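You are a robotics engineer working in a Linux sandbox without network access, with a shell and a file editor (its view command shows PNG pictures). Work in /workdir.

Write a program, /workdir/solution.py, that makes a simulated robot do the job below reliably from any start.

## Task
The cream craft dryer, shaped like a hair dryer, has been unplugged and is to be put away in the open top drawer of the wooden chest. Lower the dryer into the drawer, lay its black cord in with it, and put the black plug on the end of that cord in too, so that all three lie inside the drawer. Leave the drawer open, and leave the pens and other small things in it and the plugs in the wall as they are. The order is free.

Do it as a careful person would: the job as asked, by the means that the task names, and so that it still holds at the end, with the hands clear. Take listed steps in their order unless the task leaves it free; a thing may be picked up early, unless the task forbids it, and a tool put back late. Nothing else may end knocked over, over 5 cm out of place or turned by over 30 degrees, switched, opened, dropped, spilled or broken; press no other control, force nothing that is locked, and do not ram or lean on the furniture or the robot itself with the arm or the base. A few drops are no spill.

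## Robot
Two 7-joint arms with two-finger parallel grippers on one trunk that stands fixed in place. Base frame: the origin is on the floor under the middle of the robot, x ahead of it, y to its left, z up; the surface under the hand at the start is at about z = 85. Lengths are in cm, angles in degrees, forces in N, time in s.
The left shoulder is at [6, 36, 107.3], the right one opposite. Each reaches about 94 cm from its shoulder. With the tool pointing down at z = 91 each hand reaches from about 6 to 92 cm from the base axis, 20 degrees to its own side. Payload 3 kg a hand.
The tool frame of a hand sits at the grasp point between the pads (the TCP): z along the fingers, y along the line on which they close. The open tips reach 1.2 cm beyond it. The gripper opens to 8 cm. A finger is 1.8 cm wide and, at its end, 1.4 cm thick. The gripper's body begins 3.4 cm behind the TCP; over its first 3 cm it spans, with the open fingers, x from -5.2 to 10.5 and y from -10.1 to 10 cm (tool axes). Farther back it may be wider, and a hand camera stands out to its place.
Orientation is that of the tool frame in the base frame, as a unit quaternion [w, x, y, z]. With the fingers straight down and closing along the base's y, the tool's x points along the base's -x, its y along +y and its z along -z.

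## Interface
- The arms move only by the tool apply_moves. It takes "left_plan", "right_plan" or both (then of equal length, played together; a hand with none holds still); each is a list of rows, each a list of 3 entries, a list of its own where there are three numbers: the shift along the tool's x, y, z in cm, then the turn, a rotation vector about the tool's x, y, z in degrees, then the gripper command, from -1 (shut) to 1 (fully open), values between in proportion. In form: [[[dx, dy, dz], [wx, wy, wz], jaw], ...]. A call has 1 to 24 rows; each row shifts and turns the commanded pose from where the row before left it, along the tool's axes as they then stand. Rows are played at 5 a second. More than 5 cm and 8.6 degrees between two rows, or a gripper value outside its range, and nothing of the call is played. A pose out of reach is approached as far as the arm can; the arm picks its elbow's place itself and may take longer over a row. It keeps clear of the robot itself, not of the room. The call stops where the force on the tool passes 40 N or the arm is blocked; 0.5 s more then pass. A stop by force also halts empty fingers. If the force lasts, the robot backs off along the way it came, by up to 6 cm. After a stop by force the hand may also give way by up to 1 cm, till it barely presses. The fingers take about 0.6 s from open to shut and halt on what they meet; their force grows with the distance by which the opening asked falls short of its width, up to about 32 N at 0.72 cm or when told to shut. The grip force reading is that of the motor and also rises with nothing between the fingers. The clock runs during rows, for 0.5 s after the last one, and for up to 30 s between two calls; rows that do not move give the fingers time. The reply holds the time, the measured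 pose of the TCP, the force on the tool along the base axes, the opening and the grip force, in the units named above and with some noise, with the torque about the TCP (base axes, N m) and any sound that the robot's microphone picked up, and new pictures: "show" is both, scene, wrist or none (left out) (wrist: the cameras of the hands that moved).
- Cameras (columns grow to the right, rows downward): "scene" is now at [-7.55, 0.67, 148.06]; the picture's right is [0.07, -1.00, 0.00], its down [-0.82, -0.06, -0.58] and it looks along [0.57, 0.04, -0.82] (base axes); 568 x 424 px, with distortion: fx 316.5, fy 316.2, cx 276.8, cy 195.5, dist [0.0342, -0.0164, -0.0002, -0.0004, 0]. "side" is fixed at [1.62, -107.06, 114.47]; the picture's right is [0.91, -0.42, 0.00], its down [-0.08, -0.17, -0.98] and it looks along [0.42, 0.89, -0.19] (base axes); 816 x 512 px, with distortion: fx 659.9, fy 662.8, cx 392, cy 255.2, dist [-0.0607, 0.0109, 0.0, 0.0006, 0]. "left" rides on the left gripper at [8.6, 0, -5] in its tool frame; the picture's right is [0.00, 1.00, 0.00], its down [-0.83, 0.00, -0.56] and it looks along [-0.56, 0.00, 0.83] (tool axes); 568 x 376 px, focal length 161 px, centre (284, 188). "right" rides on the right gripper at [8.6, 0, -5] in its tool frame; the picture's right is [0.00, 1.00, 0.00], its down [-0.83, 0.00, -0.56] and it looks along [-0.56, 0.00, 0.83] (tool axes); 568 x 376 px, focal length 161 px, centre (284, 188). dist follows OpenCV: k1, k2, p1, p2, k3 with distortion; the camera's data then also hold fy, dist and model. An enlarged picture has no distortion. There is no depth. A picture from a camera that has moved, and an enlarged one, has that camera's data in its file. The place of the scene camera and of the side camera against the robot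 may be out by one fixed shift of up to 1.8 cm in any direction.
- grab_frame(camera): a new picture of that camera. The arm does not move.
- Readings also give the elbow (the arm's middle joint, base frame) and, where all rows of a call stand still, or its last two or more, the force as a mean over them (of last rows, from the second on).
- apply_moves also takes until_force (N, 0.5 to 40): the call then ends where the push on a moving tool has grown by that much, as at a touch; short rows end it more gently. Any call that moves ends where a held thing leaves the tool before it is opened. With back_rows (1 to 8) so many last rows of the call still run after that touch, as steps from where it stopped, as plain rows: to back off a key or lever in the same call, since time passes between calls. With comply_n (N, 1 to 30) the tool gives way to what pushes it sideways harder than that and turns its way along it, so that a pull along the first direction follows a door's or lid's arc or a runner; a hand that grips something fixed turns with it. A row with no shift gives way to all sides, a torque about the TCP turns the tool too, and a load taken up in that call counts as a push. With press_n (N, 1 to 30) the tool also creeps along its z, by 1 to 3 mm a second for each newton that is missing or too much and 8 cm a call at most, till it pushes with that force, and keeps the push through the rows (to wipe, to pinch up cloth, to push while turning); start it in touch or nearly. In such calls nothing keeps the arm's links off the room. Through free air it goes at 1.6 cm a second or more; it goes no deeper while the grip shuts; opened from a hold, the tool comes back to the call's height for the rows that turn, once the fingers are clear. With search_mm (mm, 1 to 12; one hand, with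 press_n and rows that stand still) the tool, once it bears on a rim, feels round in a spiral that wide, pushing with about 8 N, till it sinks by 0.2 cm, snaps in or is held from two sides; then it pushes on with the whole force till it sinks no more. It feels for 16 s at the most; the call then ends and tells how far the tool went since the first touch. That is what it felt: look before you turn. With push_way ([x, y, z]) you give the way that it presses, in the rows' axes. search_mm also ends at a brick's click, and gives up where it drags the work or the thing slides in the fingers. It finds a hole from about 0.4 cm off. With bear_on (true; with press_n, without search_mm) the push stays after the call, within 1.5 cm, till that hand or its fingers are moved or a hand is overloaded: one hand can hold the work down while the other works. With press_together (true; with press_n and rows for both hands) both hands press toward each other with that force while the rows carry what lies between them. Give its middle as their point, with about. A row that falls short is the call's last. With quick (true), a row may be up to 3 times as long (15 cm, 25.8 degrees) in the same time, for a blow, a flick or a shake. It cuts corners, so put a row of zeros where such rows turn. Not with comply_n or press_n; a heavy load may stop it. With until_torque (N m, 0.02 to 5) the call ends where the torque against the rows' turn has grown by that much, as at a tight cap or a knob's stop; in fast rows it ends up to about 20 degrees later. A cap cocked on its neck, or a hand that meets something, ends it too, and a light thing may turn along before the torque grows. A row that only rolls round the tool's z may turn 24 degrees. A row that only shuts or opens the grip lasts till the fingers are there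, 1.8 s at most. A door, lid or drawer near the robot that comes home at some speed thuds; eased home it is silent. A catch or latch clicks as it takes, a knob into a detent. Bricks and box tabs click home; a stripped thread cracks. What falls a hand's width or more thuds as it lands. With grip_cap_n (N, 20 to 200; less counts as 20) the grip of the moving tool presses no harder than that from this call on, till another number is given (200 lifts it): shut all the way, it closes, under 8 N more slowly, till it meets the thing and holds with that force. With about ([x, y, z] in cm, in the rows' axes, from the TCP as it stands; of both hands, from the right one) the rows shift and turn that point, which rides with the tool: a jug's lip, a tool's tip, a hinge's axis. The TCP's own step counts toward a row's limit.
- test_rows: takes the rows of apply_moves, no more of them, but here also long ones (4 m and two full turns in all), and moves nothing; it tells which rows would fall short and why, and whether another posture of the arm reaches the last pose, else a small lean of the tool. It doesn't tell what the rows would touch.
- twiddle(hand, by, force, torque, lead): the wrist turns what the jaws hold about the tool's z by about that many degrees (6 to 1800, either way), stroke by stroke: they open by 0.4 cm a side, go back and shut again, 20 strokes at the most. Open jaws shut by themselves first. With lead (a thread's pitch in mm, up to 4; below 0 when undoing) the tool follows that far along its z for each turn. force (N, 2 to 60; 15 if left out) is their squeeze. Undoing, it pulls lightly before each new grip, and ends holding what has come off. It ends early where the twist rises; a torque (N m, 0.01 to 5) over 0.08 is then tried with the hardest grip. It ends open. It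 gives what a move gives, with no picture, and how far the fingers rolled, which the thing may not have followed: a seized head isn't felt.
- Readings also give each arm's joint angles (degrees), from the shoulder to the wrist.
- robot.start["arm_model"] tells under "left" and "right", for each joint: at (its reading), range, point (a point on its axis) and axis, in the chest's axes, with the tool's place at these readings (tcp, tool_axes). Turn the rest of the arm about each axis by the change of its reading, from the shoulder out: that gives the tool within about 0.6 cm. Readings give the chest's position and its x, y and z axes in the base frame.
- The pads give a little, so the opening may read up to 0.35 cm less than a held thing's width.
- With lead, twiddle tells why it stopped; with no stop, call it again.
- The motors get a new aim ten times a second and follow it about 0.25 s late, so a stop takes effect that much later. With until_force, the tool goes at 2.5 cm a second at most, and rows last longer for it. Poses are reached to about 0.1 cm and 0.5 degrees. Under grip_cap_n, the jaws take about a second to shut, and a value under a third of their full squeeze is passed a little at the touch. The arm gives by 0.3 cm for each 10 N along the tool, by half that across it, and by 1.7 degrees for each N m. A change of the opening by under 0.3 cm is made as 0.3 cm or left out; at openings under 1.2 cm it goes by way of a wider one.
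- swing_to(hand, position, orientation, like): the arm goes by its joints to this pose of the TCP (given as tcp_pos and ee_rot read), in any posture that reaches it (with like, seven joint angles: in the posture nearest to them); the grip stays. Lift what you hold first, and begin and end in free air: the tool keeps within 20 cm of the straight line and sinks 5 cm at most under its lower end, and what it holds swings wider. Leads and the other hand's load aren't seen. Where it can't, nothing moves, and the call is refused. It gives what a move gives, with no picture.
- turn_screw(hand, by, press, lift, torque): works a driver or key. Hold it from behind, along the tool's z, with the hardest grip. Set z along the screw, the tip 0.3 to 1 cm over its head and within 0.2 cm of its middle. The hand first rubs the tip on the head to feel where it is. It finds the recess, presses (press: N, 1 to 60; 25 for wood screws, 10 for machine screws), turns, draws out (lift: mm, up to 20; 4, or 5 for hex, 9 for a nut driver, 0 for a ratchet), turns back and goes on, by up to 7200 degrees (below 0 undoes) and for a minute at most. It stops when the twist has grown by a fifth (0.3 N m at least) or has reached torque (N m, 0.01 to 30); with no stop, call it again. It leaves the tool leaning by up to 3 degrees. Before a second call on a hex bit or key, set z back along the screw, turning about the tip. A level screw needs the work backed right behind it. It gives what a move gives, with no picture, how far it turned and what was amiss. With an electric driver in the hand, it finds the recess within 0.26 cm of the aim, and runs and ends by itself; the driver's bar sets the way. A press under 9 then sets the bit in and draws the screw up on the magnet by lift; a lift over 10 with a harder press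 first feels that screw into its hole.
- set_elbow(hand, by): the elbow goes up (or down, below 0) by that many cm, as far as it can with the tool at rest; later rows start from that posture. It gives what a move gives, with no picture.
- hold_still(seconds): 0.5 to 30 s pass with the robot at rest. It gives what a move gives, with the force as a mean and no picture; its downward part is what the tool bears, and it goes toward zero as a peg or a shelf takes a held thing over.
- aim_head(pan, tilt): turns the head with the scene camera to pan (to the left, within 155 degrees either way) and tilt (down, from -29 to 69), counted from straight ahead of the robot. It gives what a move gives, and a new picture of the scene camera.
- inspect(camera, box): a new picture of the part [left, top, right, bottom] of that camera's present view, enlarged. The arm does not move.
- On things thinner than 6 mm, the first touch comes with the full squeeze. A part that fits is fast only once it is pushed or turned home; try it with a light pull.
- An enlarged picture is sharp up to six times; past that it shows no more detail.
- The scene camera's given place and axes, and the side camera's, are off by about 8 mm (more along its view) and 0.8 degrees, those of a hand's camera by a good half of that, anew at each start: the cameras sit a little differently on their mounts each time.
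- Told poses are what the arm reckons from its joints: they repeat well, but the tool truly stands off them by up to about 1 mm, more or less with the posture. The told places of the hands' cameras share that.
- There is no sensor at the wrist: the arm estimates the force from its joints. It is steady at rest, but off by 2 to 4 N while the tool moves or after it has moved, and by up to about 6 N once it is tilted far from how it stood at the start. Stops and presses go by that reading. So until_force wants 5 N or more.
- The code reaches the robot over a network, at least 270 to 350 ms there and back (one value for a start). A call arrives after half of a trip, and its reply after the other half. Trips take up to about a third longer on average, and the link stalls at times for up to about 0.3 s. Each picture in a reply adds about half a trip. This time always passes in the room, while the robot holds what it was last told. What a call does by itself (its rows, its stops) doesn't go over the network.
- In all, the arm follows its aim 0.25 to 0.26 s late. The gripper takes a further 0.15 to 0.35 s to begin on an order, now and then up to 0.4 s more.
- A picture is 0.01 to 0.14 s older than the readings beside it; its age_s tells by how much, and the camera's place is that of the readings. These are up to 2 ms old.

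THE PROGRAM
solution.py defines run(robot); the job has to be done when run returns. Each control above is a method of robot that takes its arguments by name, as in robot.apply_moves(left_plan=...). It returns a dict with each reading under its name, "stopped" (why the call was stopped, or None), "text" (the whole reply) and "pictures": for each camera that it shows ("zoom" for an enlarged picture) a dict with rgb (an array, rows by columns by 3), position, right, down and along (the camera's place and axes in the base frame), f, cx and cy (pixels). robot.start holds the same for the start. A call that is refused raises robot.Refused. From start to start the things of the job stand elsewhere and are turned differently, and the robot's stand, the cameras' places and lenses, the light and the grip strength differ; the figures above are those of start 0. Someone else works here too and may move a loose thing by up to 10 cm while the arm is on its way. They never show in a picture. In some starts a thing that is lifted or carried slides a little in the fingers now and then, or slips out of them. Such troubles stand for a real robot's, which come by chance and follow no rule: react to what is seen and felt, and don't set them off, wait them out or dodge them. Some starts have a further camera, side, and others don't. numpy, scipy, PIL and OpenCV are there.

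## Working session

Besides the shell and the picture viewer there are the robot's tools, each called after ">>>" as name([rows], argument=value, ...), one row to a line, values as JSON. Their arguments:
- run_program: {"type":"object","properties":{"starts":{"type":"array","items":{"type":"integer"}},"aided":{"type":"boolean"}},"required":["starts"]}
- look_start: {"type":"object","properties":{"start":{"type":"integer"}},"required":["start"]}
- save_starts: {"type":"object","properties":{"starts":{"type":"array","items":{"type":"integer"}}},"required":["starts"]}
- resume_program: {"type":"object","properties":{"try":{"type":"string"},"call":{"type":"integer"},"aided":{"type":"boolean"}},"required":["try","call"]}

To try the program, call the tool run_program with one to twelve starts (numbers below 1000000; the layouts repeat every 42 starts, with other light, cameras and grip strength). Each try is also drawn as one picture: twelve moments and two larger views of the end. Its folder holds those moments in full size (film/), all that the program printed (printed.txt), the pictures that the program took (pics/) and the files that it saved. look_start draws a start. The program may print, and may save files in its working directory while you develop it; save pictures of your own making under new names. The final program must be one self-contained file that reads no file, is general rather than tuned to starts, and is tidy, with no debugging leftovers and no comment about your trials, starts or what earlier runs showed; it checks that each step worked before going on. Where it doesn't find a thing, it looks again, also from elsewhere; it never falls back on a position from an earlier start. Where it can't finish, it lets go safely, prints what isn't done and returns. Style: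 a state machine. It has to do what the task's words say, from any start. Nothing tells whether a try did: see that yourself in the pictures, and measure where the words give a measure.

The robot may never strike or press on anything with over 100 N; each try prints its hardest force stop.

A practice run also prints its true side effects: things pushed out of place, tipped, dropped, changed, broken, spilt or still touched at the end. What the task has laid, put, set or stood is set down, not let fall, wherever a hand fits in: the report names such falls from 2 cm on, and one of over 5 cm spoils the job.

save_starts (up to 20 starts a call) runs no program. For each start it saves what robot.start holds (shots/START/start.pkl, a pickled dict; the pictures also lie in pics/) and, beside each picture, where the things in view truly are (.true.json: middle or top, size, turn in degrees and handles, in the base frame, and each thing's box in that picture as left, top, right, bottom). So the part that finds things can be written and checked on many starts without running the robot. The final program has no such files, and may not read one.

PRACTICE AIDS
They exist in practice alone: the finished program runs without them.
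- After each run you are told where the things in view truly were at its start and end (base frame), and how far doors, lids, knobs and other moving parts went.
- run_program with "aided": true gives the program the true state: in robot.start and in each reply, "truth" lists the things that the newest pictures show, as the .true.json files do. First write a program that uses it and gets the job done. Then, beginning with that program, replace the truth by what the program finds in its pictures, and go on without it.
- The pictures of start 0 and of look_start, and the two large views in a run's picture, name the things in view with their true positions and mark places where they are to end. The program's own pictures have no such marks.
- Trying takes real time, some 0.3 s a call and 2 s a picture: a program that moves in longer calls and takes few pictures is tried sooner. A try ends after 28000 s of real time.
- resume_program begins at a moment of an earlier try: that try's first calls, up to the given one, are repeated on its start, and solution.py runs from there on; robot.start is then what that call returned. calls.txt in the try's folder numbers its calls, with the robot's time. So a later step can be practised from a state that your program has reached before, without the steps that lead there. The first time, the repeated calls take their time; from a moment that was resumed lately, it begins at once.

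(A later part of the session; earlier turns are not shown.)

```bash
cd /workdir/dev; cat p1.py
```

```text
"""Put the craft dryer, its cord and its plug away in the open top drawer of the chest.

The left hand takes the plug and the right hand the dryer. They draw the cord out between
them, lower all three into the drawer together and set them down by touch, clear of the pens.
Things are found by fitting their outlines to the pictures. Lengths are in cm, angles in degrees.
"""
from collections import Counter
from contextlib import suppress
from enum import Enum, auto
from itertools import product

import cv2
import numpy as np
from scipy.optimize import minimize
from scipy.spatial.transform import Rotation

# ---------------------------------------------------------------- geometry

UP = np.array([0.0, 0.0, 1.0])


def unit(vector):
    return vector / np.linalg.norm(vector)


def turn(x=0.0, y=0.0, z=0.0):
    """Rotation matrix of a rotation vector."""
    return cv2.Rodrigues(np.radians([x, y, z]))[0]


def heading(vector):
    return np.degrees(np.arctan2(vector[1], vector[0]))


def box(xs, ys, zs):
    return np.array(list(product(xs, ys, zs)), float)


def rings(axis, centre, profile, sides=16):
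    """Points on a body of revolution; profile lists (place along the axis, radius)."""
    angles = np.linspace(0, 2 * np.pi, sides, endpoint=False)
    points = [(at, r * np.cos(a), r * np.sin(a)) for at, r in profile for a in angles]
    return np.roll(points, axis, axis=1) + centre


def rounded_box(half, radius):
    bulge = np.array([unit(np.array(p)) for p in product((0, 1.0), repeat=3) if any(p)])
    corner = np.array(half) - radius + radius * bulge
    return np.vstack([corner * signs for signs in product((-1, 1), repeat=3)])


class Frame:
    """Place and axes of a thing in the base frame."""

    def __init__(self, origin, axes):
        self.origin, self.axes = np.array(origin, float), axes

    def out(self, points):
        return np.asarray(points, float) @ self.axes.T + self.origin

    def into(self, points):
        return (np.asarray(points, float) - self.origin) @ self.axes

    def moved(self, step):
        """This frame shifted by step[:3] and turned about its origin by step[3:]."""
        return Frame(self.origin + step[:3], turn(*step[3:]) @ self.axes)


# ---------------------------------------------------------------- shapes, as lists of convex parts

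# Chest: origin at the middle of the top's front edge, x into the chest, y to the left.
TOP_HEIGHT = 85.0
TOP_DEPTH, TOP_HALF_WIDTH, TOP_THICKNESS = 48.0, 45.0, 2.5
FLOOR, RIM, RAIL = -21.4, -12.4, -6.5
DRAWER_HALF_WIDTH, DRAWER_LENGTH, FRONT_THICKNESS = 39.3, 40.4, 2.7
TOP = [box((0, TOP_DEPTH), (-TOP_HALF_WIDTH, TOP_HALF_WIDTH), (-TOP_THICKNESS, 0))]
FRONT_EDGE = box((-FRONT_THICKNESS, -0.9), (-43.8, 43.8), (RAIL, -TOP_THICKNESS))

# Dryer: origin at the thickest part of the barrel, x towards the nozzle, the handle along -y.
BARREL_RADIUS = 3.7
DRYER = [rings(0, (0, 0, 0), [(-7.2, 2.6), (-6.3, 3.2), (-3.5, 3.7), (0, 3.6), (7.8, 2.0)]),
         rounded_box((1.7, 6.0, 1.4), 0.9) + (-3.4, -8.0, -1.2)]
GRILLE = rings(0, (0, 0, 0), [(-7.2, 2.4)])

# Plug: origin at the middle of the block, the cord's sleeve along -y, the pins along -z.
PLUG = [rounded_box((1.8, 2.0, 1.2), 0.5), rings(1, (0, 0, 0), [(-2.0, 0.55), (-3.6, 0.55)], 8)]

# Lamp: origin under the middle of the foot, the shade towards -x.
LAMP = [rings(2, (0, 0, 0), [(0, 8.5), (2, 8.5)]),
        rings(2, (0, 0, 0), [(0, 7.0), (11, 2.0)]) @ turn(y=15).T + (-22, 0, 33.5)]

# Gripper, in the tool frame.
PADS = np.array([[0, -4.55, 0.2], [0, 4.55, 0.2]])
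PALM = box((-3.2, 2.7), (-10, 10), (-8, -3.4))


def finger(side, opening):
    inner = opening / 2 - 0.3
    return np.vstack([box((-1.2, 1.2), side * np.array([inner, inner + 2.0]), (-1.2, 1.5)),
                      box((-1.2, 1.5), side * np.array([inner + 1.0, inner + 3.3]), (-3.4,))])


# ---------------------------------------------------------------- pictures

def ramp(value, width):
    return np.clip(value / width, -1, 1).astype(np.float32)


def disc(radius):
    size = 2 * int(round(radius)) + 1
    return cv2.getStructuringElement(cv2.MORPH_ELLIPSE, (size, size))


class View:
    """A picture with its pinhole camera. Colour maps run from -1 (no) over 0 (hidden) to 1 (yes).

    tone is the camera's (white level, colour cast); without one it is guessed from the picture.
    """

    def __init__(self, picture, shift=0.0, hidden=(), tone=None):
        lens = np.array([[picture["f"], 0, picture["cx"] - 0.5],
                         [0, picture.get("fy", picture["f"]), picture["cy"] - 0.5], [0, 0, 1]])
        rgb = picture["rgb"]
        if picture.get("dist") is not None:
            rgb = cv2.undistort(rgb, lens, np.array(picture["dist"], float))
        self.focal, self.shape = picture["f"], rgb.shape[:2]
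        self.eye = np.array(picture["position"]) + shift
        self.matrix = lens @ np.array([picture["right"], picture["down"], picture["along"]])
        self.seen = (rgb.max(axis=2) > 0).astype(np.float32)
        self.hide(hidden)
        self.rgb = cv2.GaussianBlur(rgb.astype(np.float32) + 1, (0, 0), 0.7)
        self.bright = self.rgb.max(axis=2)
        smooth = cv2.GaussianBlur(self.rgb, (0, 0), 0.9)
        self.warmth = np.log(smooth[..., 0] / smooth[..., 2])
        self.white, self.cast = tone or (np.percentile(self.bright, 80), np.median(self.warmth))

    def hide(self, parts):
        """Leave out what lies within the outline of some parts."""
        self.seen = self.seen * (1 - self.outline(parts))
        return self

    def balance(self, grey_points):
        """Take the colour cast from points on a grey surface; returns the camera's tone."""
        self.cast = np.median(self.sample(self.warmth, grey_points)[self.sample(self.seen, grey_points) > 0])
        return self.white, self.cast

    def depth(self, points):
        return (points - self.eye) @ self.matrix[2]

    def project(self, points):
        scaled = (points - self.eye) @ self.matrix.T
        return scaled[..., :2] / np.maximum(scaled[..., 2:], 0.3)

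    def ray(self, pixel):
        return unit(np.linalg.solve(self.matrix, [*pixel, 1.0]))

    def in_front(self, part):
        """What is left of a convex part when it is cut off just in front of the lens."""
        depth = self.depth(part)[:, None] - 1.0
        ahead = depth[:, 0] > 0
        if ahead.all():
            return part
        share = depth[ahead, None] / (depth[ahead, None] - depth[~ahead])
        cuts = (1 - share) * part[ahead, None] + share * part[~ahead]
        return np.vstack([part[ahead], cuts.reshape(-1, 3)])

    def outline(self, parts):
        mask = np.zeros(self.shape, np.uint8)
        for part in map(self.in_front, parts):
            if len(part):
                cv2.fillConvexPoly(mask, cv2.convexHull((self.project(part) * 16).astype(np.int32)), 1, shift=4)
        return mask

    def sample(self, colour_map, points):
        pixels = self.project(points).astype(np.float32)
        return cv2.remap(colour_map, pixels[..., 0], pixels[..., 1], cv2.INTER_LINEAR)

    def light(self):
        """Brightness, raised on warm colours so that shaded wood stands out from black plastic."""
        return (self.bright * (1 + np.clip(self.warmth - self.cast, 0, 0.5))).astype(np.float32)

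    def wood(self):
        return ramp(self.warmth - self.cast - 0.22, 0.08) * self.seen

    def black(self):
        return ramp(0.45 - self.bright / self.white, 0.08) * self.seen

    def cream(self):
        tint = self.warmth - self.cast
        tinted = np.minimum(ramp(tint - 0.045, 0.025), ramp(0.24 - tint, 0.04))
        return tinted * (self.bright > 0.45 * self.white) * self.seen


def cover(view, colour_map, parts):
    """Sum of a colour map over the outline of some parts, and the area of that outline."""
    mask = view.outline(parts)
    area = cv2.countNonZero(mask)
    return cv2.mean(colour_map, mask)[0] * area, area


def surround(view, colour_map, parts, width):
    """Mean of a colour map in a band of some width that runs round the outline of some parts."""
    away = cv2.distanceTransform(1 - view.outline(parts), cv2.DIST_L2, 3) * view.depth(parts[0][0]) / view.focal
    band = (abs(away - width) < width / 2) & (view.seen > 0)
    return colour_map[band].mean() if band.any() else 1.0


def climb(score, count, tries):
    """Local maximum of a score of count numbers that start at 0, as (value, numbers)."""
    options = {"initial_simplex": np.eye(count + 1, count, -1), "maxfev": tries, "xatol": 0.02, "fatol": np.inf}
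    found = minimize(lambda x: -score(x), np.zeros(count), method="Nelder-Mead", options=options)
    return -found.fun, found.x


def pad_correction(pictures, tool):
    """True minus told place of a hand's camera, in tool axes, from where it shows the open pads."""
    view = View(dict(pictures[-1], rgb=np.max([p["rgb"] for p in pictures], axis=0)))
    solid = cv2.morphologyEx((view.black() > 0).astype(np.uint8), cv2.MORPH_OPEN, disc(4))
    _, _, stats, centres = cv2.connectedComponentsWithStats(solid)
    centres = centres[(stats[:, 4] > 600) & (stats[:, 4] < 1800)]
    if len(centres) < 2:
        return np.zeros(3)
    across, aims = [], []
    for pad in tool.out(PADS):
        ray = view.ray(centres[np.linalg.norm(centres - view.project(pad), axis=1).argmin()])
        across.append(np.eye(3) - np.outer(ray, ray))
        aims.append(across[-1] @ pad)
    eye = np.linalg.lstsq(sum(across), sum(aims), rcond=None)[0]
    correction = (eye - view.eye) @ tool.axes
    return correction if np.linalg.norm(correction) < 2.5 else np.zeros(3)
```

```bash
cd /workdir/dev; cat p2.py
```

```text
# ---------------------------------------------------------------- finding things

def grid(xs, ys, z, step):
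    x, y = np.meshgrid(np.arange(*xs, step), np.arange(*ys, step), indexing="ij")
    return np.dstack([x, y, np.full(x.shape, float(z))])


def peak(scores, points):
    index = np.unravel_index(scores.argmax(), scores.shape)
    return scores[index], points[index]


def peaks(scores, points, least, apart):
    """The best few points of a grid, away from its border, that score enough and lie apart."""
    scores, points = scores[5:-5, 5:-5].copy(), points[5:-5, 5:-5]
    for _ in range(5):
        strength, spot = peak(scores, points)
        if strength > least:
            yield spot
        scores[np.linalg.norm(points - spot, axis=2) < apart] = -1


def disc_mean(image, radius):
    kernel = disc(radius).astype(np.float32)
    return cv2.filter2D(image, -1, kernel / kernel.sum())


def settle(evidence, parts, starts, free, penalty=lambda frame: 0.0):
    """Fit a shape to (view, colour map) pairs from several starting frames.

    free gives the first step in x, y, z and the three turns; 0 holds that one fixed.
    Returns the best frame and how well the colour fills its outline, from -1 to 1.
    """
    free = np.array(free, float)
    scales = [(view.depth(starts[0].origin) / view.focal) ** 2 for view, _ in evidence]

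    def covers(frame):
        placed = [frame.out(part) for part in parts]
        return np.dot(scales, [cover(view, colours, placed) for view, colours in evidence])

    def improve(frame, size, tries):
        basis = np.diag(free * size)[free > 0]

        def score(x):
            moved = frame.moved(x @ basis)
            return covers(moved)[0] / len(evidence) - penalty(moved)

        value, x = climb(score, len(basis), tries)
        return value, frame.moved(x @ basis)

    for keep, size, tries in ((8, 1.0, 70), (3, 0.6, 200), (1, 0.3, 300)):
        ranked = sorted((improve(frame, size, tries) for frame in starts), key=lambda pair: -pair[0])
        starts = [frame for _, frame in ranked[:keep]]
    total, area = covers(starts[0])
    return starts[0], total / max(area, 1e-6)


def find_chest(view):
    """The chest's top, as the slab that covers most wood."""
    points = grid((20, 140), (-110, 110), TOP_HEIGHT, 1.0)
    wood = view.wood()
    share = cv2.blur(view.sample(wood, points), (int(2 * TOP_HALF_WIDTH), int(TOP_DEPTH)))
    middle = peak(share, points)[1]
    starts = [Frame(middle - turn(z=yaw)[:, 0] * TOP_DEPTH / 2, turn(z=yaw)) for yaw in (-15, 0, 15)]
    chest, fill = settle([(view, wood)], TOP, starts, (3, 3, 0, 0, 0, 5))
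    return chest if fill > 0.1 else None


def refine_chest(views, chest):
    """The chest's frame and how far the drawer stands out, from views over the drawer."""
    evidence = [(view, view.wood()) for view in views]

    def score(frame, opening):
        parts = [frame.out(part) for part in TOP + [FRONT_EDGE - (opening, 0, 0)]]
        return sum(cover(view, wood, parts)[0] for view, wood in evidence)

    opening = max(np.arange(12.0, 42.0), key=lambda guess: score(chest, guess))
    for size in (1.5, 0.5):
        basis = np.eye(6)[[0, 1, 5]] * size
        x = climb(lambda x: score(chest.moved(x[:3] @ basis), opening + x[3] * size), 4, 200)[1]
        chest, opening = chest.moved(x[:3] @ basis), opening + x[3] * size
    return chest, opening


def find_lamp(view, chest):
    points = chest.out(grid((0, TOP_DEPTH), (-TOP_HALF_WIDTH, TOP_HALF_WIDTH), 1, 0.5))
    black = view.black()
    strength, foot = peak(disc_mean(view.sample(black, points), 14), points)
    if strength < 0.5:
        return None
    starts = [Frame(foot - UP, turn(z=yaw)) for yaw in range(0, 360, 30)]
    return settle([(view, black)], LAMP, starts, (1, 1, 0, 0, 0, 10))[0]


def dryer_spots(view, points):
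    """Places among the given points that look like a cream barrel on another ground."""
    cream = view.sample(view.cream(), points)
    return peaks(disc_mean(cream, 6) - 0.5 * np.maximum(disc_mean(cream, 24), 0), points, 0.4, 10)


def fit_dryer(view, spot, near):
    """The dryer with its barrel about at a spot; near views also give its height and tilt."""
    def penalty(frame):
        return 150 * (1 - frame.axes[2, 2]) + 0.2 * (frame.origin[2] - spot[2]) ** 2

    cream = view.cream()
    starts = [Frame(spot, turn(z=yaw)) for yaw in range(0, 360, 30)]
    dryer, fill = settle([(view, cream)], DRYER, starts, (2, 2, 0, 0, 0, 12))
    if near:
        cream = cream * (1 - view.outline([dryer.out(GRILLE)]))
        dryer, fill = settle([(view, cream)], DRYER, [dryer], (1, 1, 1, 5, 5, 5), penalty)
    stands_out = surround(view, cream, [dryer.out(part) for part in DRYER], 1.5) < -0.2
    return dryer if fill > 0.55 and stands_out and np.linalg.norm(dryer.origin - spot) < 8 else None


def darker(light, radius):
    """Colour map of dark things too small to hold a disc of this radius in pixels."""
    ground = cv2.morphologyEx(light, cv2.MORPH_CLOSE, disc(radius))
    return ramp(0.58 - light / np.maximum(ground, 1), 0.08)


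def plug_spots(view, points):
    """Places among the given points that look like a black block on a lighter ground."""
    black = darker(view.sample(view.light(), points), 7) * view.sample(view.seen, points)
    return peaks(disc_mean(black, 3), points, 0.4, 5)


def fit_plug(views, spot):
    """The plug near a spot. It mostly rests with its x axis level, else with that axis upright."""
    def penalty(frame):
        rise, stray = frame.axes[2, 0] ** 2, np.abs(frame.origin - spot - 0.5 * UP) - (2.5, 2.5, 1.7)
        return 3 * rise * (1 - rise) + 0.1 * rise + (np.maximum(stray, 0) ** 2).sum()

    evidence = []
    for view in views:
        black = darker(view.light(), 3 * view.focal / view.depth(spot)) * view.seen
        evidence.append((view, np.minimum(black, 3 * black)))
    rests = (turn(x=10), turn(x=60), turn(y=90))
    starts = [Frame(spot, turn(z=yaw) @ rest) for yaw in range(0, 360, 30) for rest in rests]
    plug, fill = settle(evidence, PLUG, starts, (0.6, 0.6, 0.6, 15, 15, 15), penalty)
    placed, light = [plug.out(part) for part in PLUG], views[-1].light()
    as_dark = light < 1.5 * cv2.mean(light, views[-1].outline(placed))[0]
    stands_out = surround(views[-1], as_dark, placed, 0.8) < 0.4
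    return plug if fill > 0.6 and stands_out and np.linalg.norm(plug.origin - spot) < 5 else None


def floor_room(views, chest, opening):
    """Points of the drawer's floor, in the chest's frame, and how far each is from a small thing."""
    points = grid((0.5 - opening, 10), (-DRAWER_HALF_WIDTH, DRAWER_HALF_WIDTH), FLOOR + 0.6, 0.5)
    contrasts = []
    for view in views:
        colour = view.sample(view.rgb, chest.out(points))
        ground = np.maximum(cv2.medianBlur(np.clip(colour, 0, 255).astype(np.uint8), 15), 1)
        contrasts.append(cv2.dilate(np.abs(colour / ground - 1).max(axis=2), disc(1)))
    bare = (np.min(contrasts, axis=0) < 0.1).astype(np.uint8)
    return points, 0.5 * cv2.distanceTransform(bare, cv2.DIST_L2, 5) + 0.3


def cord_over_border(views, chest, opening):
    """Whether a dark line crosses the edge of the top, the drawer's front or the rim of one of its sides."""
    wide, deep = np.arange(-42, 42, 0.2), np.arange(1 - opening, -1, 0.2)
    across = np.linspace(0, 1, 9)[:, None]
    bands = [(0.8 + 2 * across, wide, 0.3), (0.3 - opening - FRONT_THICKNESS + 1.2 * across, wide, 0.3 - TOP_THICKNESS)]
    bands += [(deep, side * (DRAWER_HALF_WIDTH - 0.3), RIM - 0.5 - 2 * across) for side in (1, -1)]

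    def crossed(view, points):
        light = view.sample(view.light(), points)
        dark = light < 0.62 * cv2.morphologyEx(light, cv2.MORPH_CLOSE, np.ones((1, 21)))
        return (dark & (view.sample(view.seen, points) > 0.99)).any(axis=1).mean() > 0.7

    return any(sum(crossed(view, chest.out(np.dstack(np.broadcast_arrays(*band)))) for view in views) >= 2
               for band in bands)
```

```bash
cd /workdir/dev; cat p3.py
```

```text
# ---------------------------------------------------------------- the arms' reach and room

# A pose is [x, y, z, yaw, forward lean, leftward lean]; with all angles 0 the fingers point
# straight down and close along y. A lean moves the fingertips that way from under the wrist.
OUTWARD = {"left": 1, "right": -1}
YAW_RANGE = {"left": (-200, 60), "right": (-90, 200)}
UPPER_ARM, FOREARM, LONGEST_REACH = 32.7, 39.3, 70.5
HAND_SPHERES = np.array([(0, y, z, 3.2) for y in (-7, -3.5, 0, 3.5, 7) for z in (-6.6, -8.4)]
                        + [(x, y, -4.4, 1.0) for x in (-1.8, 1.8) for y in (-9, -6, 6, 9)]
                        + [(8.6, 0, -5, 2.0), (6, 0, -8, 2.0), (-3, 0, -8, 2.5), (0, -5, -13, 3.5)]
                        + [(0, 0, z, 4.5) for z in (-13, -17, -21, -25)])


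def pose_at(position, yaw=0.0, forward=0.0, leftward=0.0):
    return np.array([*position, yaw, forward, leftward], float)


def tool_at(pose):
    return Frame(pose[:3], turn(pose[5], -pose[4]) @ turn(z=pose[3]) @ np.diag([-1.0, 1, -1]))


def shifted(pose, shift):
    return pose_at(pose[:3] + shift, *pose[3:])


def backed(pose, distance):
    return shifted(pose, -distance * tool_at(pose).axes[:, 2])


def steps(path, shift, swing):
    """Poses along a path, at most so many cm and degrees apart. A waypoint may hold several hands' poses."""
    for start, end in zip(path, path[1:]):
        far, wide = (np.linalg.norm(part, axis=-1).max() for part in np.split(end - start, 2, axis=-1))
        yield from np.linspace(start, end, int(max(far / shift, wide / swing)) + 2)[1:]


def arm_spheres(side, pose):
    """Spheres (x, y, z, radius) round the hand and forearm, and the wrist's distance from the shoulder."""
    tool, shoulder = tool_at(pose), np.array([6, 36 * OUTWARD[side], 107.3])
    fingers, ahead = tool.axes[:, 2], unit(tool.origin - shoulder)
    outward = unit(ahead - (ahead @ fingers) * fingers)
    for _ in range(4):
        across = ahead - (ahead @ fingers) * fingers
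        offset = unit(across + max(0.3 - across @ outward, 0) * outward)
        wrist = tool.origin - 20.7 * fingers - 8.8 * offset
        reach, line = np.linalg.norm(wrist - shoulder), unit(wrist - shoulder)
        rise = unit(UP - line[2] * line)
        along = min((UPPER_ARM ** 2 - FOREARM ** 2 + reach ** 2) / (2 * reach), UPPER_ARM)
        elbow = shoulder + along * line + np.sqrt(UPPER_ARM ** 2 - along ** 2) * rise
        forearm = unit(wrist - elbow)
        ahead = forearm - 0.215 * unit(rise - (rise @ forearm) * forearm)
    inward = np.cross(fingers, offset) * OUTWARD[side]
    links = [(*wrist, 5.3), (*(wrist + 4.4 * offset), 5.0), (*(wrist + 8 * inward), 4.5)]
    links += [(*(wrist - back * forearm), 6.0) for back in (7, 14, 21, 28)]
    hand = np.column_stack([tool.out(HAND_SPHERES[:, :3]), HAND_SPHERES[:, 3]])
    return np.vstack([hand, links]), reach


class Block:
    """An obstacle: a box in some frame, widened all round its z axis by a radius."""

    def __init__(self, frame, xs, ys, zs, radius=0.0):
        limits = np.array([xs, ys, zs], float)
        self.frame, self.radius = frame, radius
        self.middle, self.half = limits.mean(axis=1), np.ptp(limits, axis=1) / 2

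    def distance(self, points):
        gap = np.maximum(np.abs(self.frame.into(points) - self.middle) - self.half, 0)
        return np.hypot(np.maximum(np.hypot(gap[:, 0], gap[:, 1]) - self.radius, 0), gap[:, 2])


def chest_blocks(chest, opening):
    width = (-TOP_HALF_WIDTH, TOP_HALF_WIDTH)
    return [Block(chest, (0, TOP_DEPTH), width, (-TOP_THICKNESS, 0)),
            Block(chest, (TOP_DEPTH, TOP_DEPTH + 20), width, (0, 60)),
            Block(chest, (-opening - FRONT_THICKNESS, -opening - 0.9), width, (FLOOR, -TOP_THICKNESS)),
            Block(chest, (-opening - FRONT_THICKNESS, -opening), width, (FLOOR, RAIL)),
            Block(chest, (-opening, 0), (DRAWER_HALF_WIDTH, DRAWER_HALF_WIDTH + 2), (FLOOR, RAIL)),
            Block(chest, (-opening, 0), (-DRAWER_HALF_WIDTH - 2, -DRAWER_HALF_WIDTH), (FLOOR, RAIL))]


def lamp_blocks(lamp):
    """The lamp's shade, arm and foot, with room to spare, as it is only seen from afar."""
    parts = [((-22, -22), (31, 38), 8.5), ((-21, -19), (38, 47), 6), ((-18, -6), (32, 44), 3),
             ((-6, 4), (26, 36), 2.5), ((2, 5), (16, 30), 2.5), ((0, 3), (0, 16), 2.5), ((0, 0), (0, 1), 7.5)]
    return [Block(lamp, xs, (0, 0), zs, radius) for xs, zs, radius in parts]


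def handle_block(dryer):
    return Block(dryer, (-5.1, -1.7), (-14, -4), (-2.6, 0.2))


def barrel_block(dryer):
    return Block(dryer, (-3.5, 4.1), (0, 0), (-BARREL_RADIUS, BARREL_RADIUS), BARREL_RADIUS)


def crowding(side, path, blocks, wanted=1.5):
    """0 if the arm reaches all along a path and keeps the wanted room from the blocks, else more."""
    spheres, reaches = zip(*(arm_spheres(side, pose) for pose in [path[0], *steps(path, 4, 20)]))
    spheres = np.vstack(spheres)
    room = np.array([(block.distance(spheres[:, :3]) - spheres[:, 3]).min() for block in blocks])
    return (np.maximum(wanted - room, 0) ** 2).sum() + 5 * max(max(reaches) - LONGEST_REACH, 0)


def grip_yaws(side, closing):
    """The yaws at which a hand closes along a direction."""
    low, high = YAW_RANGE[side]
    return np.arange((heading(closing) - 90 - low) % 180 + low, high, 180)


# ---------------------------------------------------------------- moving and looking

FULL_OPENING = 8.0


class Arms:
    """Moves the hands through poses and keeps the latest readings."""

    def __init__(self, robot):
        self.robot, self.reading = robot, robot.start
        self.opening = {side: FULL_OPENING for side in OUTWARD}
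        self.blocked = False

    def tool(self, side):
        w, x, y, z = self.reading[side + "_ee_rot"]
        return Frame(self.reading[side + "_tcp_pos"], Rotation.from_quat([x, y, z, w]).as_matrix())

    def pose(self, side):
        tool = self.tool(side)
        fingers = tool.axes[:, 2]
        lean = np.degrees(np.arccos(np.clip(-fingers[2], -1, 1)))
        forward, leftward = lean * fingers[:2] / max(np.hypot(*fingers[:2]), 1e-9)
        low = np.mean(YAW_RANGE[side]) - 180
        yaw = (heading(-turn(leftward, -forward).T @ tool.axes[:, 0]) - low) % 360 + low
        return pose_at(tool.origin, yaw, forward, leftward)

    def body(self, side):
        """Convex parts that enclose a hand and its forearm, with room to spare."""
        ball = rounded_box((1, 1, 1), 1)
        balls = [sphere[:3] + (sphere[3] + 3) * ball for sphere in arm_spheres(side, self.pose(side))[0]]
        hand = [*balls[:len(HAND_SPHERES)], self.tool(side).origin + 4 * ball]
        return [np.vstack(hand), np.vstack([*balls[len(HAND_SPHERES) - 1:], self.reading[side + "_elbow"] + 8 * ball])]

    def miss(self, side, pose):
        return np.linalg.norm(self.tool(side).origin - pose[:3])

    def width(self, side):
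        return self.reading[side + "_width"]

    def holds(self, side):
        return self.opening[side] == 0 and self.width(side) > 0.3

    def move(self, step=4.0, guard=None, **paths):
        """Take hands through their poses together, step cm a row; False if they don't get there.

        With guard, the move ends where the push on a hand has grown by so many newtons.
        """
        ways = np.array([np.vstack([self.pose(side), path]) for side, path in paths.items()]).swapaxes(0, 1)
        poses, plans = list(steps(ways, step, 7.5)), {}
        for index, side in enumerate(paths):
            frames = [self.tool(side)] + [tool_at(pose[index]) for pose in poses]
            plans[side + "_plan"] = [[a.into(b.origin).tolist(),
                                      Rotation.from_matrix(a.axes.T @ b.axes).as_rotvec(degrees=True).tolist(),
                                      2 * self.opening[side] / FULL_OPENING - 1] for a, b in zip(frames, frames[1:])]
        options = {"until_force": guard} if guard else {}
        for first in range(0, len(poses), 24):
            rows = {name: plan[first:first + 24] for name, plan in plans.items()}
            self.reading = self.robot.apply_moves(**rows, **options)
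            self.blocked = "blocked" in (self.reading["stopped"] or "")
            if self.reading["stopped"]:
                self.reading = self.robot.hold_still(seconds=0.5)
                return False
        return all(self.miss(side, pose) < 2.5 for side, pose in zip(paths, poses[-1]))

    def feel(self, side, pose, slack):
        """Go slowly towards a pose until the hand bears on something; a touch over slack short is tried again."""
        for _ in range(3):
            before = self.miss(side, pose)
            self.move(step=0.4, guard=6, **{side: pose})
            if self.blocked or not slack < self.miss(side, pose) < before - 0.25:
                break

    def square_up(self, side):
        """Undo the sideways swing that turning the hand gives the elbow, in stages so that the tool stays put."""
        pose = {"position": self.reading[side + "_tcp_pos"], "orientation": self.reading[side + "_ee_rot"]}
        joints = np.array(self.reading[side + "_joint angles"])
        upright = joints * (1, 1, 0, 1, 0, 1, 1) + (0.9 * joints[2], 0, 0, 0, 0, 0, 0.6 * joints[4])
        with suppress(self.robot.Refused):
            for like in np.linspace(joints, upright, int((abs(joints[2]) + 22) / 28) + 1)[1:]:
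                self.reading = self.robot.swing_to(hand=side, like=like.tolist(), **pose)

    def grip(self, **openings):
        self.opening.update(openings)
        rows = {side + "_plan": [[[0, 0, 0], [0, 0, 0], 2 * opening / FULL_OPENING - 1]] * 2
                for side, opening in openings.items()}
        self.reading = self.robot.apply_moves(**rows)


class Eyes:
    """Takes pictures, with what has been learnt of each camera's true place and tone."""

    def __init__(self, robot, arms):
        self.robot, self.arms = robot, arms
        self.correction = {camera: np.zeros(3) for camera in ("scene", "left", "right")}
        self.tone = {}

    def picture(self, camera):
        return self.robot.grab_frame(camera=camera)["pictures"][camera]

    def view(self, camera, picture=None):
        shift = self.correction[camera]
        hidden = [part for side in OUTWARD if side != camera for part in self.arms.body(side)]
        if camera != "scene":
            tool, opening = self.arms.tool(camera), self.arms.width(camera)
            shift = tool.axes @ shift
            hidden += [tool.out(part) for part in (PALM, finger(1, opening), finger(-1, opening))]
        return View(picture or self.picture(camera), shift, hidden, self.tone.get(camera))

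    def close_up(self, camera, view, point, radius):
        """An enlarged view of what lies within radius of a point in the camera's present view."""
        half = max(radius * view.focal / view.depth(point), 20)
        corners = np.clip(view.project(point) + [[-half], [half]], 0, view.shape[::-1])
        zoom = self.robot.inspect(camera=camera, box=[int(c) for c in corners.flat])["pictures"]["zoom"]
        rgb = cv2.resize(zoom["rgb"], None, fx=0.5, fy=0.5, interpolation=cv2.INTER_AREA)
        halved = {name: zoom[name] / 2 for name in ("f", "fy", "cx", "cy") if name in zoom}
        return self.view(camera, dict(zoom, rgb=rgb, **halved))

    def calibrate_hand(self, side):
        pictures = [self.robot.start["pictures"][side], self.picture(side)]
        self.correction[side] = pad_correction(pictures, self.arms.tool(side))
```

```bash
cd /workdir/dev; cat p4.py
```

```text
# ---------------------------------------------------------------- the job

HAND = {"plug": "left", "dryer": "right"}
SHAPE = {"plug": PLUG, "dryer": DRYER}
FIRM_WIDTHS = {"plug": (2.0, 4.3), "dryer": (6.6, 7.6)}
PARKED = {"left": pose_at((28, 55, 104)), "right": pose_at((28, -55, 104))}
HEAD_AIMS = ((8, 45), (-12, 45), (28, 45))
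FAR, NEAR = 10.0, 4.5
MOST_VISITS = 10


class State(Enum):
    SURVEY = auto()
    FIND = auto()
    TAKE_PLUG = auto()
    TAKE_DRYER = auto()
    CARRY = auto()
    LOWER = auto()
    SET_DOWN = auto()
    CHECK = auto()
    GIVE_UP = auto()
    END = auto()


class Job:
    """The state machine. Each state is the method of the same name and returns the next state."""

    def __init__(self, robot):
        self.robot, self.arms = robot, Arms(robot)
        self.eyes = Eyes(robot, self.arms)
        self.visits = Counter()
        self.outside = {"dryer", "cord", "plug"}
        self.chest = self.opening = self.floor = self.lamp = None
        self.lying = {"plug": None, "dryer": None}
        self.blocks, self.routes = [], {}
        self.span, self.inset, self.nozzle_yaw = 50.0, 4.9, 0.0
        self.laid, self.left_over_drawer = set(), set()

    def run(self):
        state = State.SURVEY
        while state is not State.END:
            self.visits[state] += 1
            if self.visits[state] > MOST_VISITS:
                state = State.GIVE_UP
            try:
                state = getattr(self, state.name.lower())()
            except self.robot.Refused as refusal:
                print("A move was refused:", refusal)
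                state = State.END if state is State.GIVE_UP else State.GIVE_UP
        if self.outside:
            print("Not done. Not seen inside the drawer:", ", ".join(sorted(self.outside)))
        else:
            print("Done: the dryer, its cord and its plug lie inside the drawer.")

    # ---- what is where

    def place(self, x, y, z, yaw=0.0, forward=0.0, leftward=0.0):
        """A pose whose position is given in the chest's frame."""
        return pose_at(self.chest.out((x, y, z)), yaw, forward, leftward)

    def held(self):
        return [thing for thing, side in HAND.items() if self.arms.holds(side)]

    def firmly_held(self, thing):
        low, high = FIRM_WIDTHS[thing]
        return thing in self.held() and low < self.arms.width(HAND[thing]) < high

    def ground(self, position):
        """Height of what is under a point: the chest's top or the drawer's floor."""
        x, _, z = self.chest.into(position)
        return TOP_HEIGHT + (0 if x > 0 and z > 0 else FLOOR)

    def wanted(self):
        """The things that are neither in a hand nor were set down in the drawer and seen there."""
        return [thing for thing in HAND if thing not in self.held() and thing not in self.laid - self.outside]

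    def next_state(self):
        wanted = self.wanted()
        if self.held():
            wanted = [thing for thing in wanted if thing in self.outside]
        for thing in wanted:
            return State["TAKE_" + thing.upper()] if self.lying[thing] else State.FIND
        return State.CARRY if self.held() else State.CHECK

    def note(self, thing, frame):
        """Keep where a thing was seen and whether that is inside the drawer."""
        self.lying[thing] = frame
        self.outside.add(thing)
        if frame:
            x, y, z = self.chest.into(frame.out(np.vstack(SHAPE[thing]))).T
            if x.min() > -self.opening - 1.5 and abs(y).max() < DRAWER_HALF_WIDTH + 1.5 and z.max() < RAIL:
                self.outside.discard(thing)
        return frame

    # ---- looking

    def grounds(self, thing, height):
        """Points at a height over the chest's top and over the drawer's floor, the likelier first."""
        top = grid((-4, TOP_DEPTH - 6), (-TOP_HALF_WIDTH, TOP_HALF_WIDTH), height, 0.5)
        floor = grid((-self.opening, DRAWER_LENGTH - self.opening), (-DRAWER_HALF_WIDTH, DRAWER_HALF_WIDTH),
                     FLOOR + height - 1, 0.5)
        order = (floor, top) if HAND[thing] in self.left_over_drawer else (top, floor)
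        return [self.chest.out(points) for points in order]

    def lookout(self, side, x=-9.0, y=20.0):
        """A pose high over the drawer from which a hand's camera sees the drawer and the top."""
        return self.place(x, y * OUTWARD[side], 23, 0, -18 - 0.8 * x)

    def overview(self):
        """Views from four places over the drawer, as (side, view)."""
        views = []
        for x, left_y, right_y in ((-18, 26, 14), (-6, 14, 26)):
            self.arms.move(left=self.lookout("left", x, left_y), right=self.lookout("right", x, right_y))
            views += [(side, self.eyes.view(side)) for side in OUTWARD]
        return views

    def vantages(self, side):
        """Views of the chest from one place after another, as (camera, view)."""
        for camera, pose in ((side, self.lookout(side)), ("scene", PARKED[side]),
                             (side, self.place(-10, 4 * OUTWARD[side], 23, 0, 5)),
                             (side, self.place(-10, 28 * OUTWARD[side], 23, 0, 5))):
            self.arms.move(**{side: pose})
            yield camera, self.eyes.view(camera)

    def sight_dryer(self, camera, view, expected=None):
        """Look for the dryer, anywhere or only round an expected place."""
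        for points in self.grounds("dryer", 5.5):
            for spot in dryer_spots(view, points):
                if expected is None or np.linalg.norm(spot - expected) < 14:
                    dryer = fit_dryer(view, spot, near=camera != "scene")
                    if dryer:
                        return self.note("dryer", dryer)
        return self.note("dryer", None)

    def sight_plug(self, camera, view, expected=None, close_ups=None):
        """Look for the plug, anywhere or only at an expected place.

        close_ups holds earlier ones to fit it to as well, and is left with those that agree.
        """
        close_ups = [] if close_ups is None else close_ups
        known = ((self.lying["dryer"], DRYER), (self.lamp, LAMP))
        others = [frame.out(part) for frame, parts in known if frame for part in parts]
        view.hide(others)
        for points in self.grounds("plug", 2.8):
            for spot in plug_spots(view, points):
                if expected is None or np.linalg.norm(spot - expected) < 5:
                    newest = self.eyes.close_up(camera, view, spot, 5.5).hide(others)
                    for earlier in ([close_ups[-2:]] if close_ups else []) + [[]]:
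                        plug = fit_plug([*earlier, newest], spot)
                        if plug:
                            close_ups[:] = [*earlier, newest]
                            return self.note("plug", plug)
        return self.note("plug", None)

    # ---- planning

    def gateway(self, side, pose):
        """A pose in front of the chest from which the way to a pose over its top is free."""
        y = np.clip(self.chest.into(pose[:3])[1], -25, 20)
        options = [self.place(-10, y - shift, z, *pose[3:]) for shift in (0, 4, 8, 12, 16) for z in (17, 13)]
        return min(options, key=lambda option: crowding(side, [option, pose], self.blocks, 3.0))

    def way_in(self, side, pose):
        """Waypoints from high in front of the chest, down past its edge, to a pose in the drawer."""
        x, y, z = self.chest.into(pose[:3])
        options = []
        for gate, depth in product(range(-17, -9), (-7, -11, -15)):
            way = [self.place(gate, y, height, *pose[3:]) for height in (9, max(depth, z))] + [pose]
            options.append((crowding(side, way, self.blocks, 2.0) + 0.02 * (abs(gate - x) - depth), way))
        return min(options, key=lambda option: option[0])[1]

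    def within_reach(self, thing, grasp):
        """Whether a thing is to be taken with a grasp; one in the drawer stays if no hand fits in there."""
        side = HAND[thing]
        if thing in self.outside:
            return True
        way = self.way_in(side, backed(grasp, FAR)) + [grasp]
        if self.visits[State["TAKE_" + thing.upper()]] < 6 and crowding(side, way, self.blocks, 1.2) < 0.2:
            return True
        self.laid.add(thing)
        return False

    def plan_plug_grasp(self):
        """Across the plug's level pair of faces, beside the pins, leaning as little as reach and room allow."""
        plug, dryer = self.lying["plug"], self.lying["dryer"]
        on_side = abs(plug.axes[2, 0]) > 0.7
        middle, opening = (plug.out((0, -1.45, 0)), FULL_OPENING) if on_side else (plug.origin, 6.2)
        blocks = self.blocks + ([barrel_block(dryer), handle_block(dryer)] if dryer else [])
        ground = TOP_HEIGHT + (0 if middle[2] > TOP_HEIGHT else FLOOR)
        options = []
        for yaw, forward, leftward in product(grip_yaws("left", plug.axes[:, 2 if on_side else 0]),
                                              range(-10, 46, 5), range(-15, 26, 5)):
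            grasp = pose_at(middle - 0.7 * UP, yaw, forward, leftward)
            slant = abs(tool_at(grasp).axes[2, 1])
            grasp[2] = max(grasp[2], ground + 1.8 + slant * opening / 2)
            cost = crowding("left", [backed(grasp, FAR), grasp, shifted(grasp, 3 * UP)], blocks, 2.0)
            cost += 6 * slant + 0.02 * np.hypot(forward, leftward)
            cost += 0.004 * abs(yaw) + 0.002 * abs(yaw - self.arms.pose("left")[3])
            options.append((cost, grasp))
        return min(options, key=lambda option: option[0])[1], opening

    def plan_dryer_grasp(self):
        """Across the barrel beside the handle, leaning towards the nozzle as it will in the drawer."""
        dryer = self.lying["dryer"]
        blocks = self.blocks + [handle_block(dryer)]
        nozzle = unit(dryer.axes[:2, 0])
        options = []
        for yaw, forward, leftward in product(grip_yaws("right", (-nozzle[1], nozzle[0])),
                                              range(-6, 44, 4), range(-16, 17, 4)):
            grasp = pose_at(dryer.out((0.2, 0, 0)) + 0.6 * UP, yaw, forward, leftward)
            cost = crowding("right", [backed(grasp, FAR), grasp, shifted(grasp, 3 * UP)], blocks)
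            cost += 3 * abs(tool_at(grasp).axes[2, 1]) + 0.04 * np.linalg.norm(grasp[4:] - 10 * nozzle)
            cost += 0.01 * abs(yaw - heading(nozzle))
            options.append((cost, grasp))
        return min(options, key=lambda option: option[0])[1]

    def plan_route(self, side, room, wished, height, poses):
        """Waypoints that bring a hand over the edge, down to a free spot of the floor and a little beyond.

        room tells for each floor point how much would be left round the thing if it were laid there,
        and poses are the hand's angles to choose from, best first.
        """
        points = self.floor[0][::2, ::2].reshape(-1, 3)
        misfit = np.maximum(1.5 - room[::2, ::2].ravel(), 0) ** 2
        misfit += 0.06 * np.linalg.norm(points[:, :2] - wished, axis=1) + 0.1 * np.maximum(points[:, 1] - wished[1], 0)
        misfit[points[:, 0] > -self.inset] = np.inf
        options = []
        for index, (rank, angles) in product(np.argsort(misfit)[:120], enumerate(poses)):
            rest = self.place(*points[index, :2], FLOOR + height, *angles)
            options.append((misfit[index] + 0.1 * rank + 2 * crowding(side, [rest], self.blocks, 1.3), rest))
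        rest = min(options, key=lambda option: option[0])[1]
        way = self.way_in(side, backed(rest, 4))
        over_top = self.chest.into(self.arms.pose(side)[:3])[0] > -5 and self.arms.pose(side)[2] > TOP_HEIGHT
        edge = self.place(0, self.chest.into(rest[:3])[1], 9.5, *rest[3:]) if over_top else way[0]
        return [edge, *way, backed(rest, -1.2)]

    def plan_dryer_route(self):
        """Nozzle to the back and handle to the right, with a hand's width left for the cord's bend."""
        pose = self.arms.pose("right")
        swing = heading(self.chest.axes[:, 0]) - self.nozzle_yaw - pose[3]
        yaw = (pose[3] + swing + 90) % 360 - 90
        forward, leftward, _ = turn(z=swing) @ (*pose[4:], 0)
        angles = [(yaw, np.clip(forward, 6, 16) - less, np.clip(leftward, -8, 8)) for less in (0, 4, 8)]
        footprint = np.zeros((61, 61), np.uint8)
        for part in DRYER:
            cv2.fillConvexPoly(footprint, cv2.convexHull(np.int32(np.rint(30 + 2 * part[:, 1::-1]))), 1)
        return self.plan_route("right", cv2.erode(self.floor[1], footprint), (-6, 22 - DRAWER_HALF_WIDTH), 4.3, angles)

    def plan_plug_route(self):
        """To the left and back, far enough from the dryer to draw the cord out, with room to topple."""
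        angles = [(np.clip(self.arms.pose("left")[3], -15, 15), forward, 0) for forward in (4, 0)]
        wished = (-5, min(22 - DRAWER_HALF_WIDTH + self.span, DRAWER_HALF_WIDTH - 12))
        return self.plan_route("left", self.floor[1] - 4.5, wished, 2.2, angles)

    # ---- moves

    def approach(self, side, grasp):
        """Go to FAR from a grasp; wide turns are made in front of the chest."""
        now, hover = self.arms.pose(side), backed(grasp, FAR)
        near = np.linalg.norm(now[:3] - grasp[:3]) < 20 and abs(now[3] - grasp[3]) < 45
        if near and (grasp[2] > TOP_HEIGHT or np.linalg.norm(now[:3] - hover[:3]) < 7):
            return self.arms.move(step=2.5, **{side: [shifted(now, UP * max(hover[2] - now[2], 0)), hover]})
        self.withdraw(side)
        if grasp[2] > TOP_HEIGHT:
            return self.arms.move(**{side: [self.gateway(side, hover), hover]})
        way = self.way_in(side, hover)
        self.arms.move(**{side: shifted(way[0], 8 * UP)})
        self.arms.square_up(side)
        return self.arms.move(step=2.0, guard=10, **{side: way})

    def withdraw(self, side):
        """Bring an empty hand up out of the drawer, or back from over the top."""
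        pose = self.arms.pose(side)
        x, y, z = self.chest.into(pose[:3])
        if z < 0 and x < 0:
            way = self.way_in(side, backed(pose, 4))
            self.arms.move(step=2.5, **{side: [*way[::-1], shifted(way[0], 6 * UP)]})
        elif x > -5:
            raised = shifted(pose, UP * np.clip(13 - z, 0, 9))
            self.arms.move(step=3.0, **{side: [raised, self.gateway(side, raised)]})

    def close_on(self, thing, grasp):
        """Go down to a grasp and shut the fingers, unless they meet something well short of it."""
        side = HAND[thing]
        self.arms.feel(side, grasp, 0.6)
        self.note(thing, None)
        self.laid.discard(thing)
        if self.arms.miss(side, grasp) < 1.3:
            self.arms.grip(**{side: 0})
        return self.firmly_held(thing)

    def let_go(self, side):
        """Open a hand a little, lift its fingers off the ground, open it fully and draw it clear."""
        if self.ground(self.arms.pose(side)[:3]) < TOP_HEIGHT:
            self.left_over_drawer.add(side)
        if self.arms.holds(side):
            self.arms.grip(**{side: min(self.arms.width(side) + 1.6, FULL_OPENING)})
        if self.arms.opening[side] < FULL_OPENING:
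            self.arms.move(step=1.0, **{side: backed(self.arms.pose(side), 1.2)})
            self.arms.grip(**{side: FULL_OPENING})
        self.withdraw(side)

    def put_down(self, side):
        """Lower whatever a hand holds on to what is under it, and let go."""
        if self.arms.holds(side):
            pose = self.arms.pose(side)
            self.arms.feel(side, shifted(pose, (self.ground(pose[:3]) + 1.4 - pose[2]) * UP), np.inf)
        self.let_go(side)

    def back_off(self, thing):
        """Leave a thing that was not taken, to be looked for afresh."""
        self.put_down(HAND[thing])
        self.note(thing, None)
        return self.next_state()

    def lift_plug(self):
        """Bring it low over the top to an open place; False if the hold is not fit for carrying."""
        grasp = self.arms.pose("left")
        inward = (self.chest.out((10, 13, 0)) - grasp[:3]) * (1, 1, 0)
        first = np.clip(inward, -4, 4)
        path = [shifted(grasp, 0.3 * first + UP), shifted(grasp, first + 3 * UP), shifted(grasp, inward + 3 * UP)]
        awkward = abs(tool_at(grasp).axes[2, 1]) > 0.2 or grasp[3] < -125
        if awkward and np.linalg.norm(inward) > 8:
            self.arms.move(step=1.5, left=path)
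            return False
        self.routes["plug"] = route = self.plan_plug_route()
        if self.arms.move(step=1.5, left=[*path[:2], self.place(10, 13, 6, *route[0][3:])]):
            self.arms.square_up("left")
        return self.firmly_held("plug")

    def lift_dryer(self):
        """Lift it and turn it the way that it is to lie, still low over the top."""
        grasp = self.arms.pose("right")
        self.routes["dryer"] = route = self.plan_dryer_route()
        height = max(self.chest.into(grasp[:3])[2] + 3.5, 9.5)
        stand = self.place(13, self.chest.into(route[0][:3])[1], height, *route[0][3:])
        self.arms.move(step=1.2, right=[shifted(grasp, (-1, 0, 3)), shifted(grasp, (-3, 0, 3.5)), stand])
        return self.firmly_held("dryer")

    def lift_out(self, thing):
        """Raise a thing from the drawer's floor up past the edge, and its end of the cord with it."""
        side = HAND[thing]
        self.routes[thing] = route = self.plan_plug_route() if thing == "plug" else self.plan_dryer_route()
        way = self.way_in(side, backed(self.arms.pose(side), 4))
        if not self.arms.move(step=2.0, guard=10, **{side: [*way[::-1], route[0]]}):
            return False
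        self.arms.square_up(side)
        return self.firmly_held(thing)

    def follow(self, first, last, step):
        """Take the holding hands along a part of their routes; False after a hindrance or a loss."""
        things = self.held()
        paths = {HAND[thing]: self.routes[thing][first:last] for thing in things}
        arrived = self.arms.move(step=step, guard=10, **paths)
        lost = [thing for thing in things if thing not in self.held()]
        for thing in lost:
            self.let_go(HAND[thing])
        if not arrived and not lost:
            self.make_room()
        return arrived and not lost

    def make_room(self):
        """Plan again: further from the edge after a blocked arm, else with a slacker cord."""
        if self.arms.blocked:
            self.inset = min(self.inset + 3, self.opening / 2)
        else:
            self.span = min(self.span, self.arms.pose("left")[1] - self.arms.pose("right")[1]) - 3
        for thing in self.held():
            self.routes[thing] = self.plan_plug_route() if thing == "plug" else self.plan_dryer_route()

    # ---- states

    def survey(self):
        """Find the chest from afar, then measure it and the free floor of its drawer from above."""
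        self.arms.move(**PARKED)
        pan, tilt = HEAD_AIMS[(self.visits[State.SURVEY] - 1) % len(HEAD_AIMS)]
        picture = self.robot.aim_head(pan=pan, tilt=tilt)["pictures"]["scene"]
        self.chest = rough = find_chest(self.eyes.view("scene", picture))
        if rough is None:
            return State.SURVEY
        self.arms.move(**{side: self.lookout(side) for side in OUTWARD})
        for side in OUTWARD:
            self.eyes.calibrate_hand(side)
        views = self.overview()
        self.arms.move(**PARKED)
        self.chest, self.opening = refine_chest([view for _, view in views], rough)
        if np.linalg.norm(self.chest.origin - rough.origin) > 6:
            return State.SURVEY
        self.eyes.correction["scene"] += self.chest.origin - rough.origin
        scene = self.eyes.view("scene", picture)
        grey = self.chest.out(grid((-15, -2), (-30, 30), FLOOR, 1.0))
        for camera, view in views + [("scene", scene)]:
            self.eyes.tone[camera] = view.balance(grey)
        self.floor = floor_room([view for _, view in views], self.chest, self.opening)
        self.lamp = find_lamp(scene, self.chest)
        self.blocks = chest_blocks(self.chest, self.opening) + (lamp_blocks(self.lamp) if self.lamp else [])
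        self.sight_dryer("scene", scene)
        self.sight_plug("scene", scene)
        return self.next_state()

    def find(self):
        """Look for the next thing to pick up from one place after another."""
        thing = self.wanted()[0]
        sight = self.sight_plug if thing == "plug" else self.sight_dryer
        any(sight(camera, view) for camera, view in self.vantages(HAND[thing]))
        return self.next_state()

    def take_plug(self):
        """Close in on the plug until two near looks agree with the grasp, then lift it."""
        close_ups = []

        def look():
            """How far the plug is from where it was last seen, or None if it is gone."""
            before = self.lying["plug"].origin
            plug = self.sight_plug("left", self.eyes.view("left"), before, close_ups)
            return plug.origin - before if plug else None

        for _ in range(4):
            grasp, self.arms.opening["left"] = self.plan_plug_grasp()
            if not self.within_reach("plug", grasp):
                break
            shift = look() if self.approach("left", grasp) else None
            if shift is None:
                break
            if np.linalg.norm(shift) > 3.5:
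                continue
            grasp = shifted(grasp, shift)
            if not self.arms.move(step=2.0, guard=8, left=backed(grasp, NEAR)) or look() is None:
                break
            final, self.arms.opening["left"] = self.plan_plug_grasp()
            if len(close_ups) < 2 or np.linalg.norm((final - grasp) / (2, 2, 2, 30, 20, 20)) > 1:
                continue
            self.arms.move(step=2.0, guard=8, left=backed(final, NEAR))
            if self.close_on("plug", final) and (self.lift_plug() if final[2] > TOP_HEIGHT else self.lift_out("plug")):
                return self.next_state()
            break
        return self.back_off("plug")

    def take_dryer(self):
        """Close in on the dryer until two near looks agree with the grasp, then lift it."""
        def look():
            return self.sight_dryer("right", self.eyes.view("right"), self.lying["dryer"].origin)

        for _ in range(4):
            grasp = self.plan_dryer_grasp()
            far = self.within_reach("dryer", grasp) and self.approach("right", grasp) and look()
            if not far:
                break
            final = self.plan_dryer_grasp()
            if np.linalg.norm((final - grasp) / (3.5, 3.5, 3.5, 20, 15, 15)) > 1:
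                continue
            near = self.arms.move(step=2.0, guard=8, right=backed(final, 6)) and look()
            if not near:
                break
            if np.linalg.norm(near.out(GRILLE) - far.out(GRILLE), axis=1).max() > 1.2:
                continue
            self.nozzle_yaw = heading(near.axes[:, 0]) - final[3]
            if self.close_on("dryer", final) and (self.lift_dryer() if final[2] > TOP_HEIGHT
                                                  else self.lift_out("dryer")):
                return self.next_state()
            break
        return self.back_off("dryer")

    def carry(self):
        """Bring what is held out over the drawer, drawing the cord off the top between the hands."""
        return State.LOWER if self.follow(0, 2, 2.5) else self.next_state()

    def lower(self):
        """Go down past the chest's edge to just above the floor."""
        highest = max(self.chest.into(self.arms.pose(HAND[thing])[:3])[2] for thing in self.held())
        if self.follow(2 if highest > -6.5 else 3, 4, 2.0):
            return State.SET_DOWN
        return State.LOWER if self.held() else self.next_state()

    def set_down(self):
        """Lower each thing until it bears on the floor, and only then let go."""
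        things = self.held()
        for thing in reversed(things):
            self.arms.feel(HAND[thing], self.routes[thing][-1], 2.0)
            if self.arms.blocked:
                self.make_room()
                return State.LOWER
        for thing in things:
            self.let_go(HAND[thing])
        self.laid.update(things)
        return self.next_state()

    def check(self):
        """Both ends have been seen in the drawer; if the cord hangs out of it, lay one of them again."""
        if cord_over_border([view for _, view in self.overview()], self.chest, self.opening):
            self.laid.discard("plug" if self.visits[State.CHECK] % 2 else "dryer")
            return self.next_state() if self.visits[State.CHECK] < 4 else State.GIVE_UP
        self.outside.discard("cord")
        self.arms.move(**PARKED)
        return State.END

    def give_up(self):
        """Put down what is held on whatever is under it, and draw the hands clear."""
        for thing in self.held():
            self.put_down(HAND[thing])
        self.arms.move(**PARKED)
        return State.END


def run(robot):
    Job(robot).run()
```

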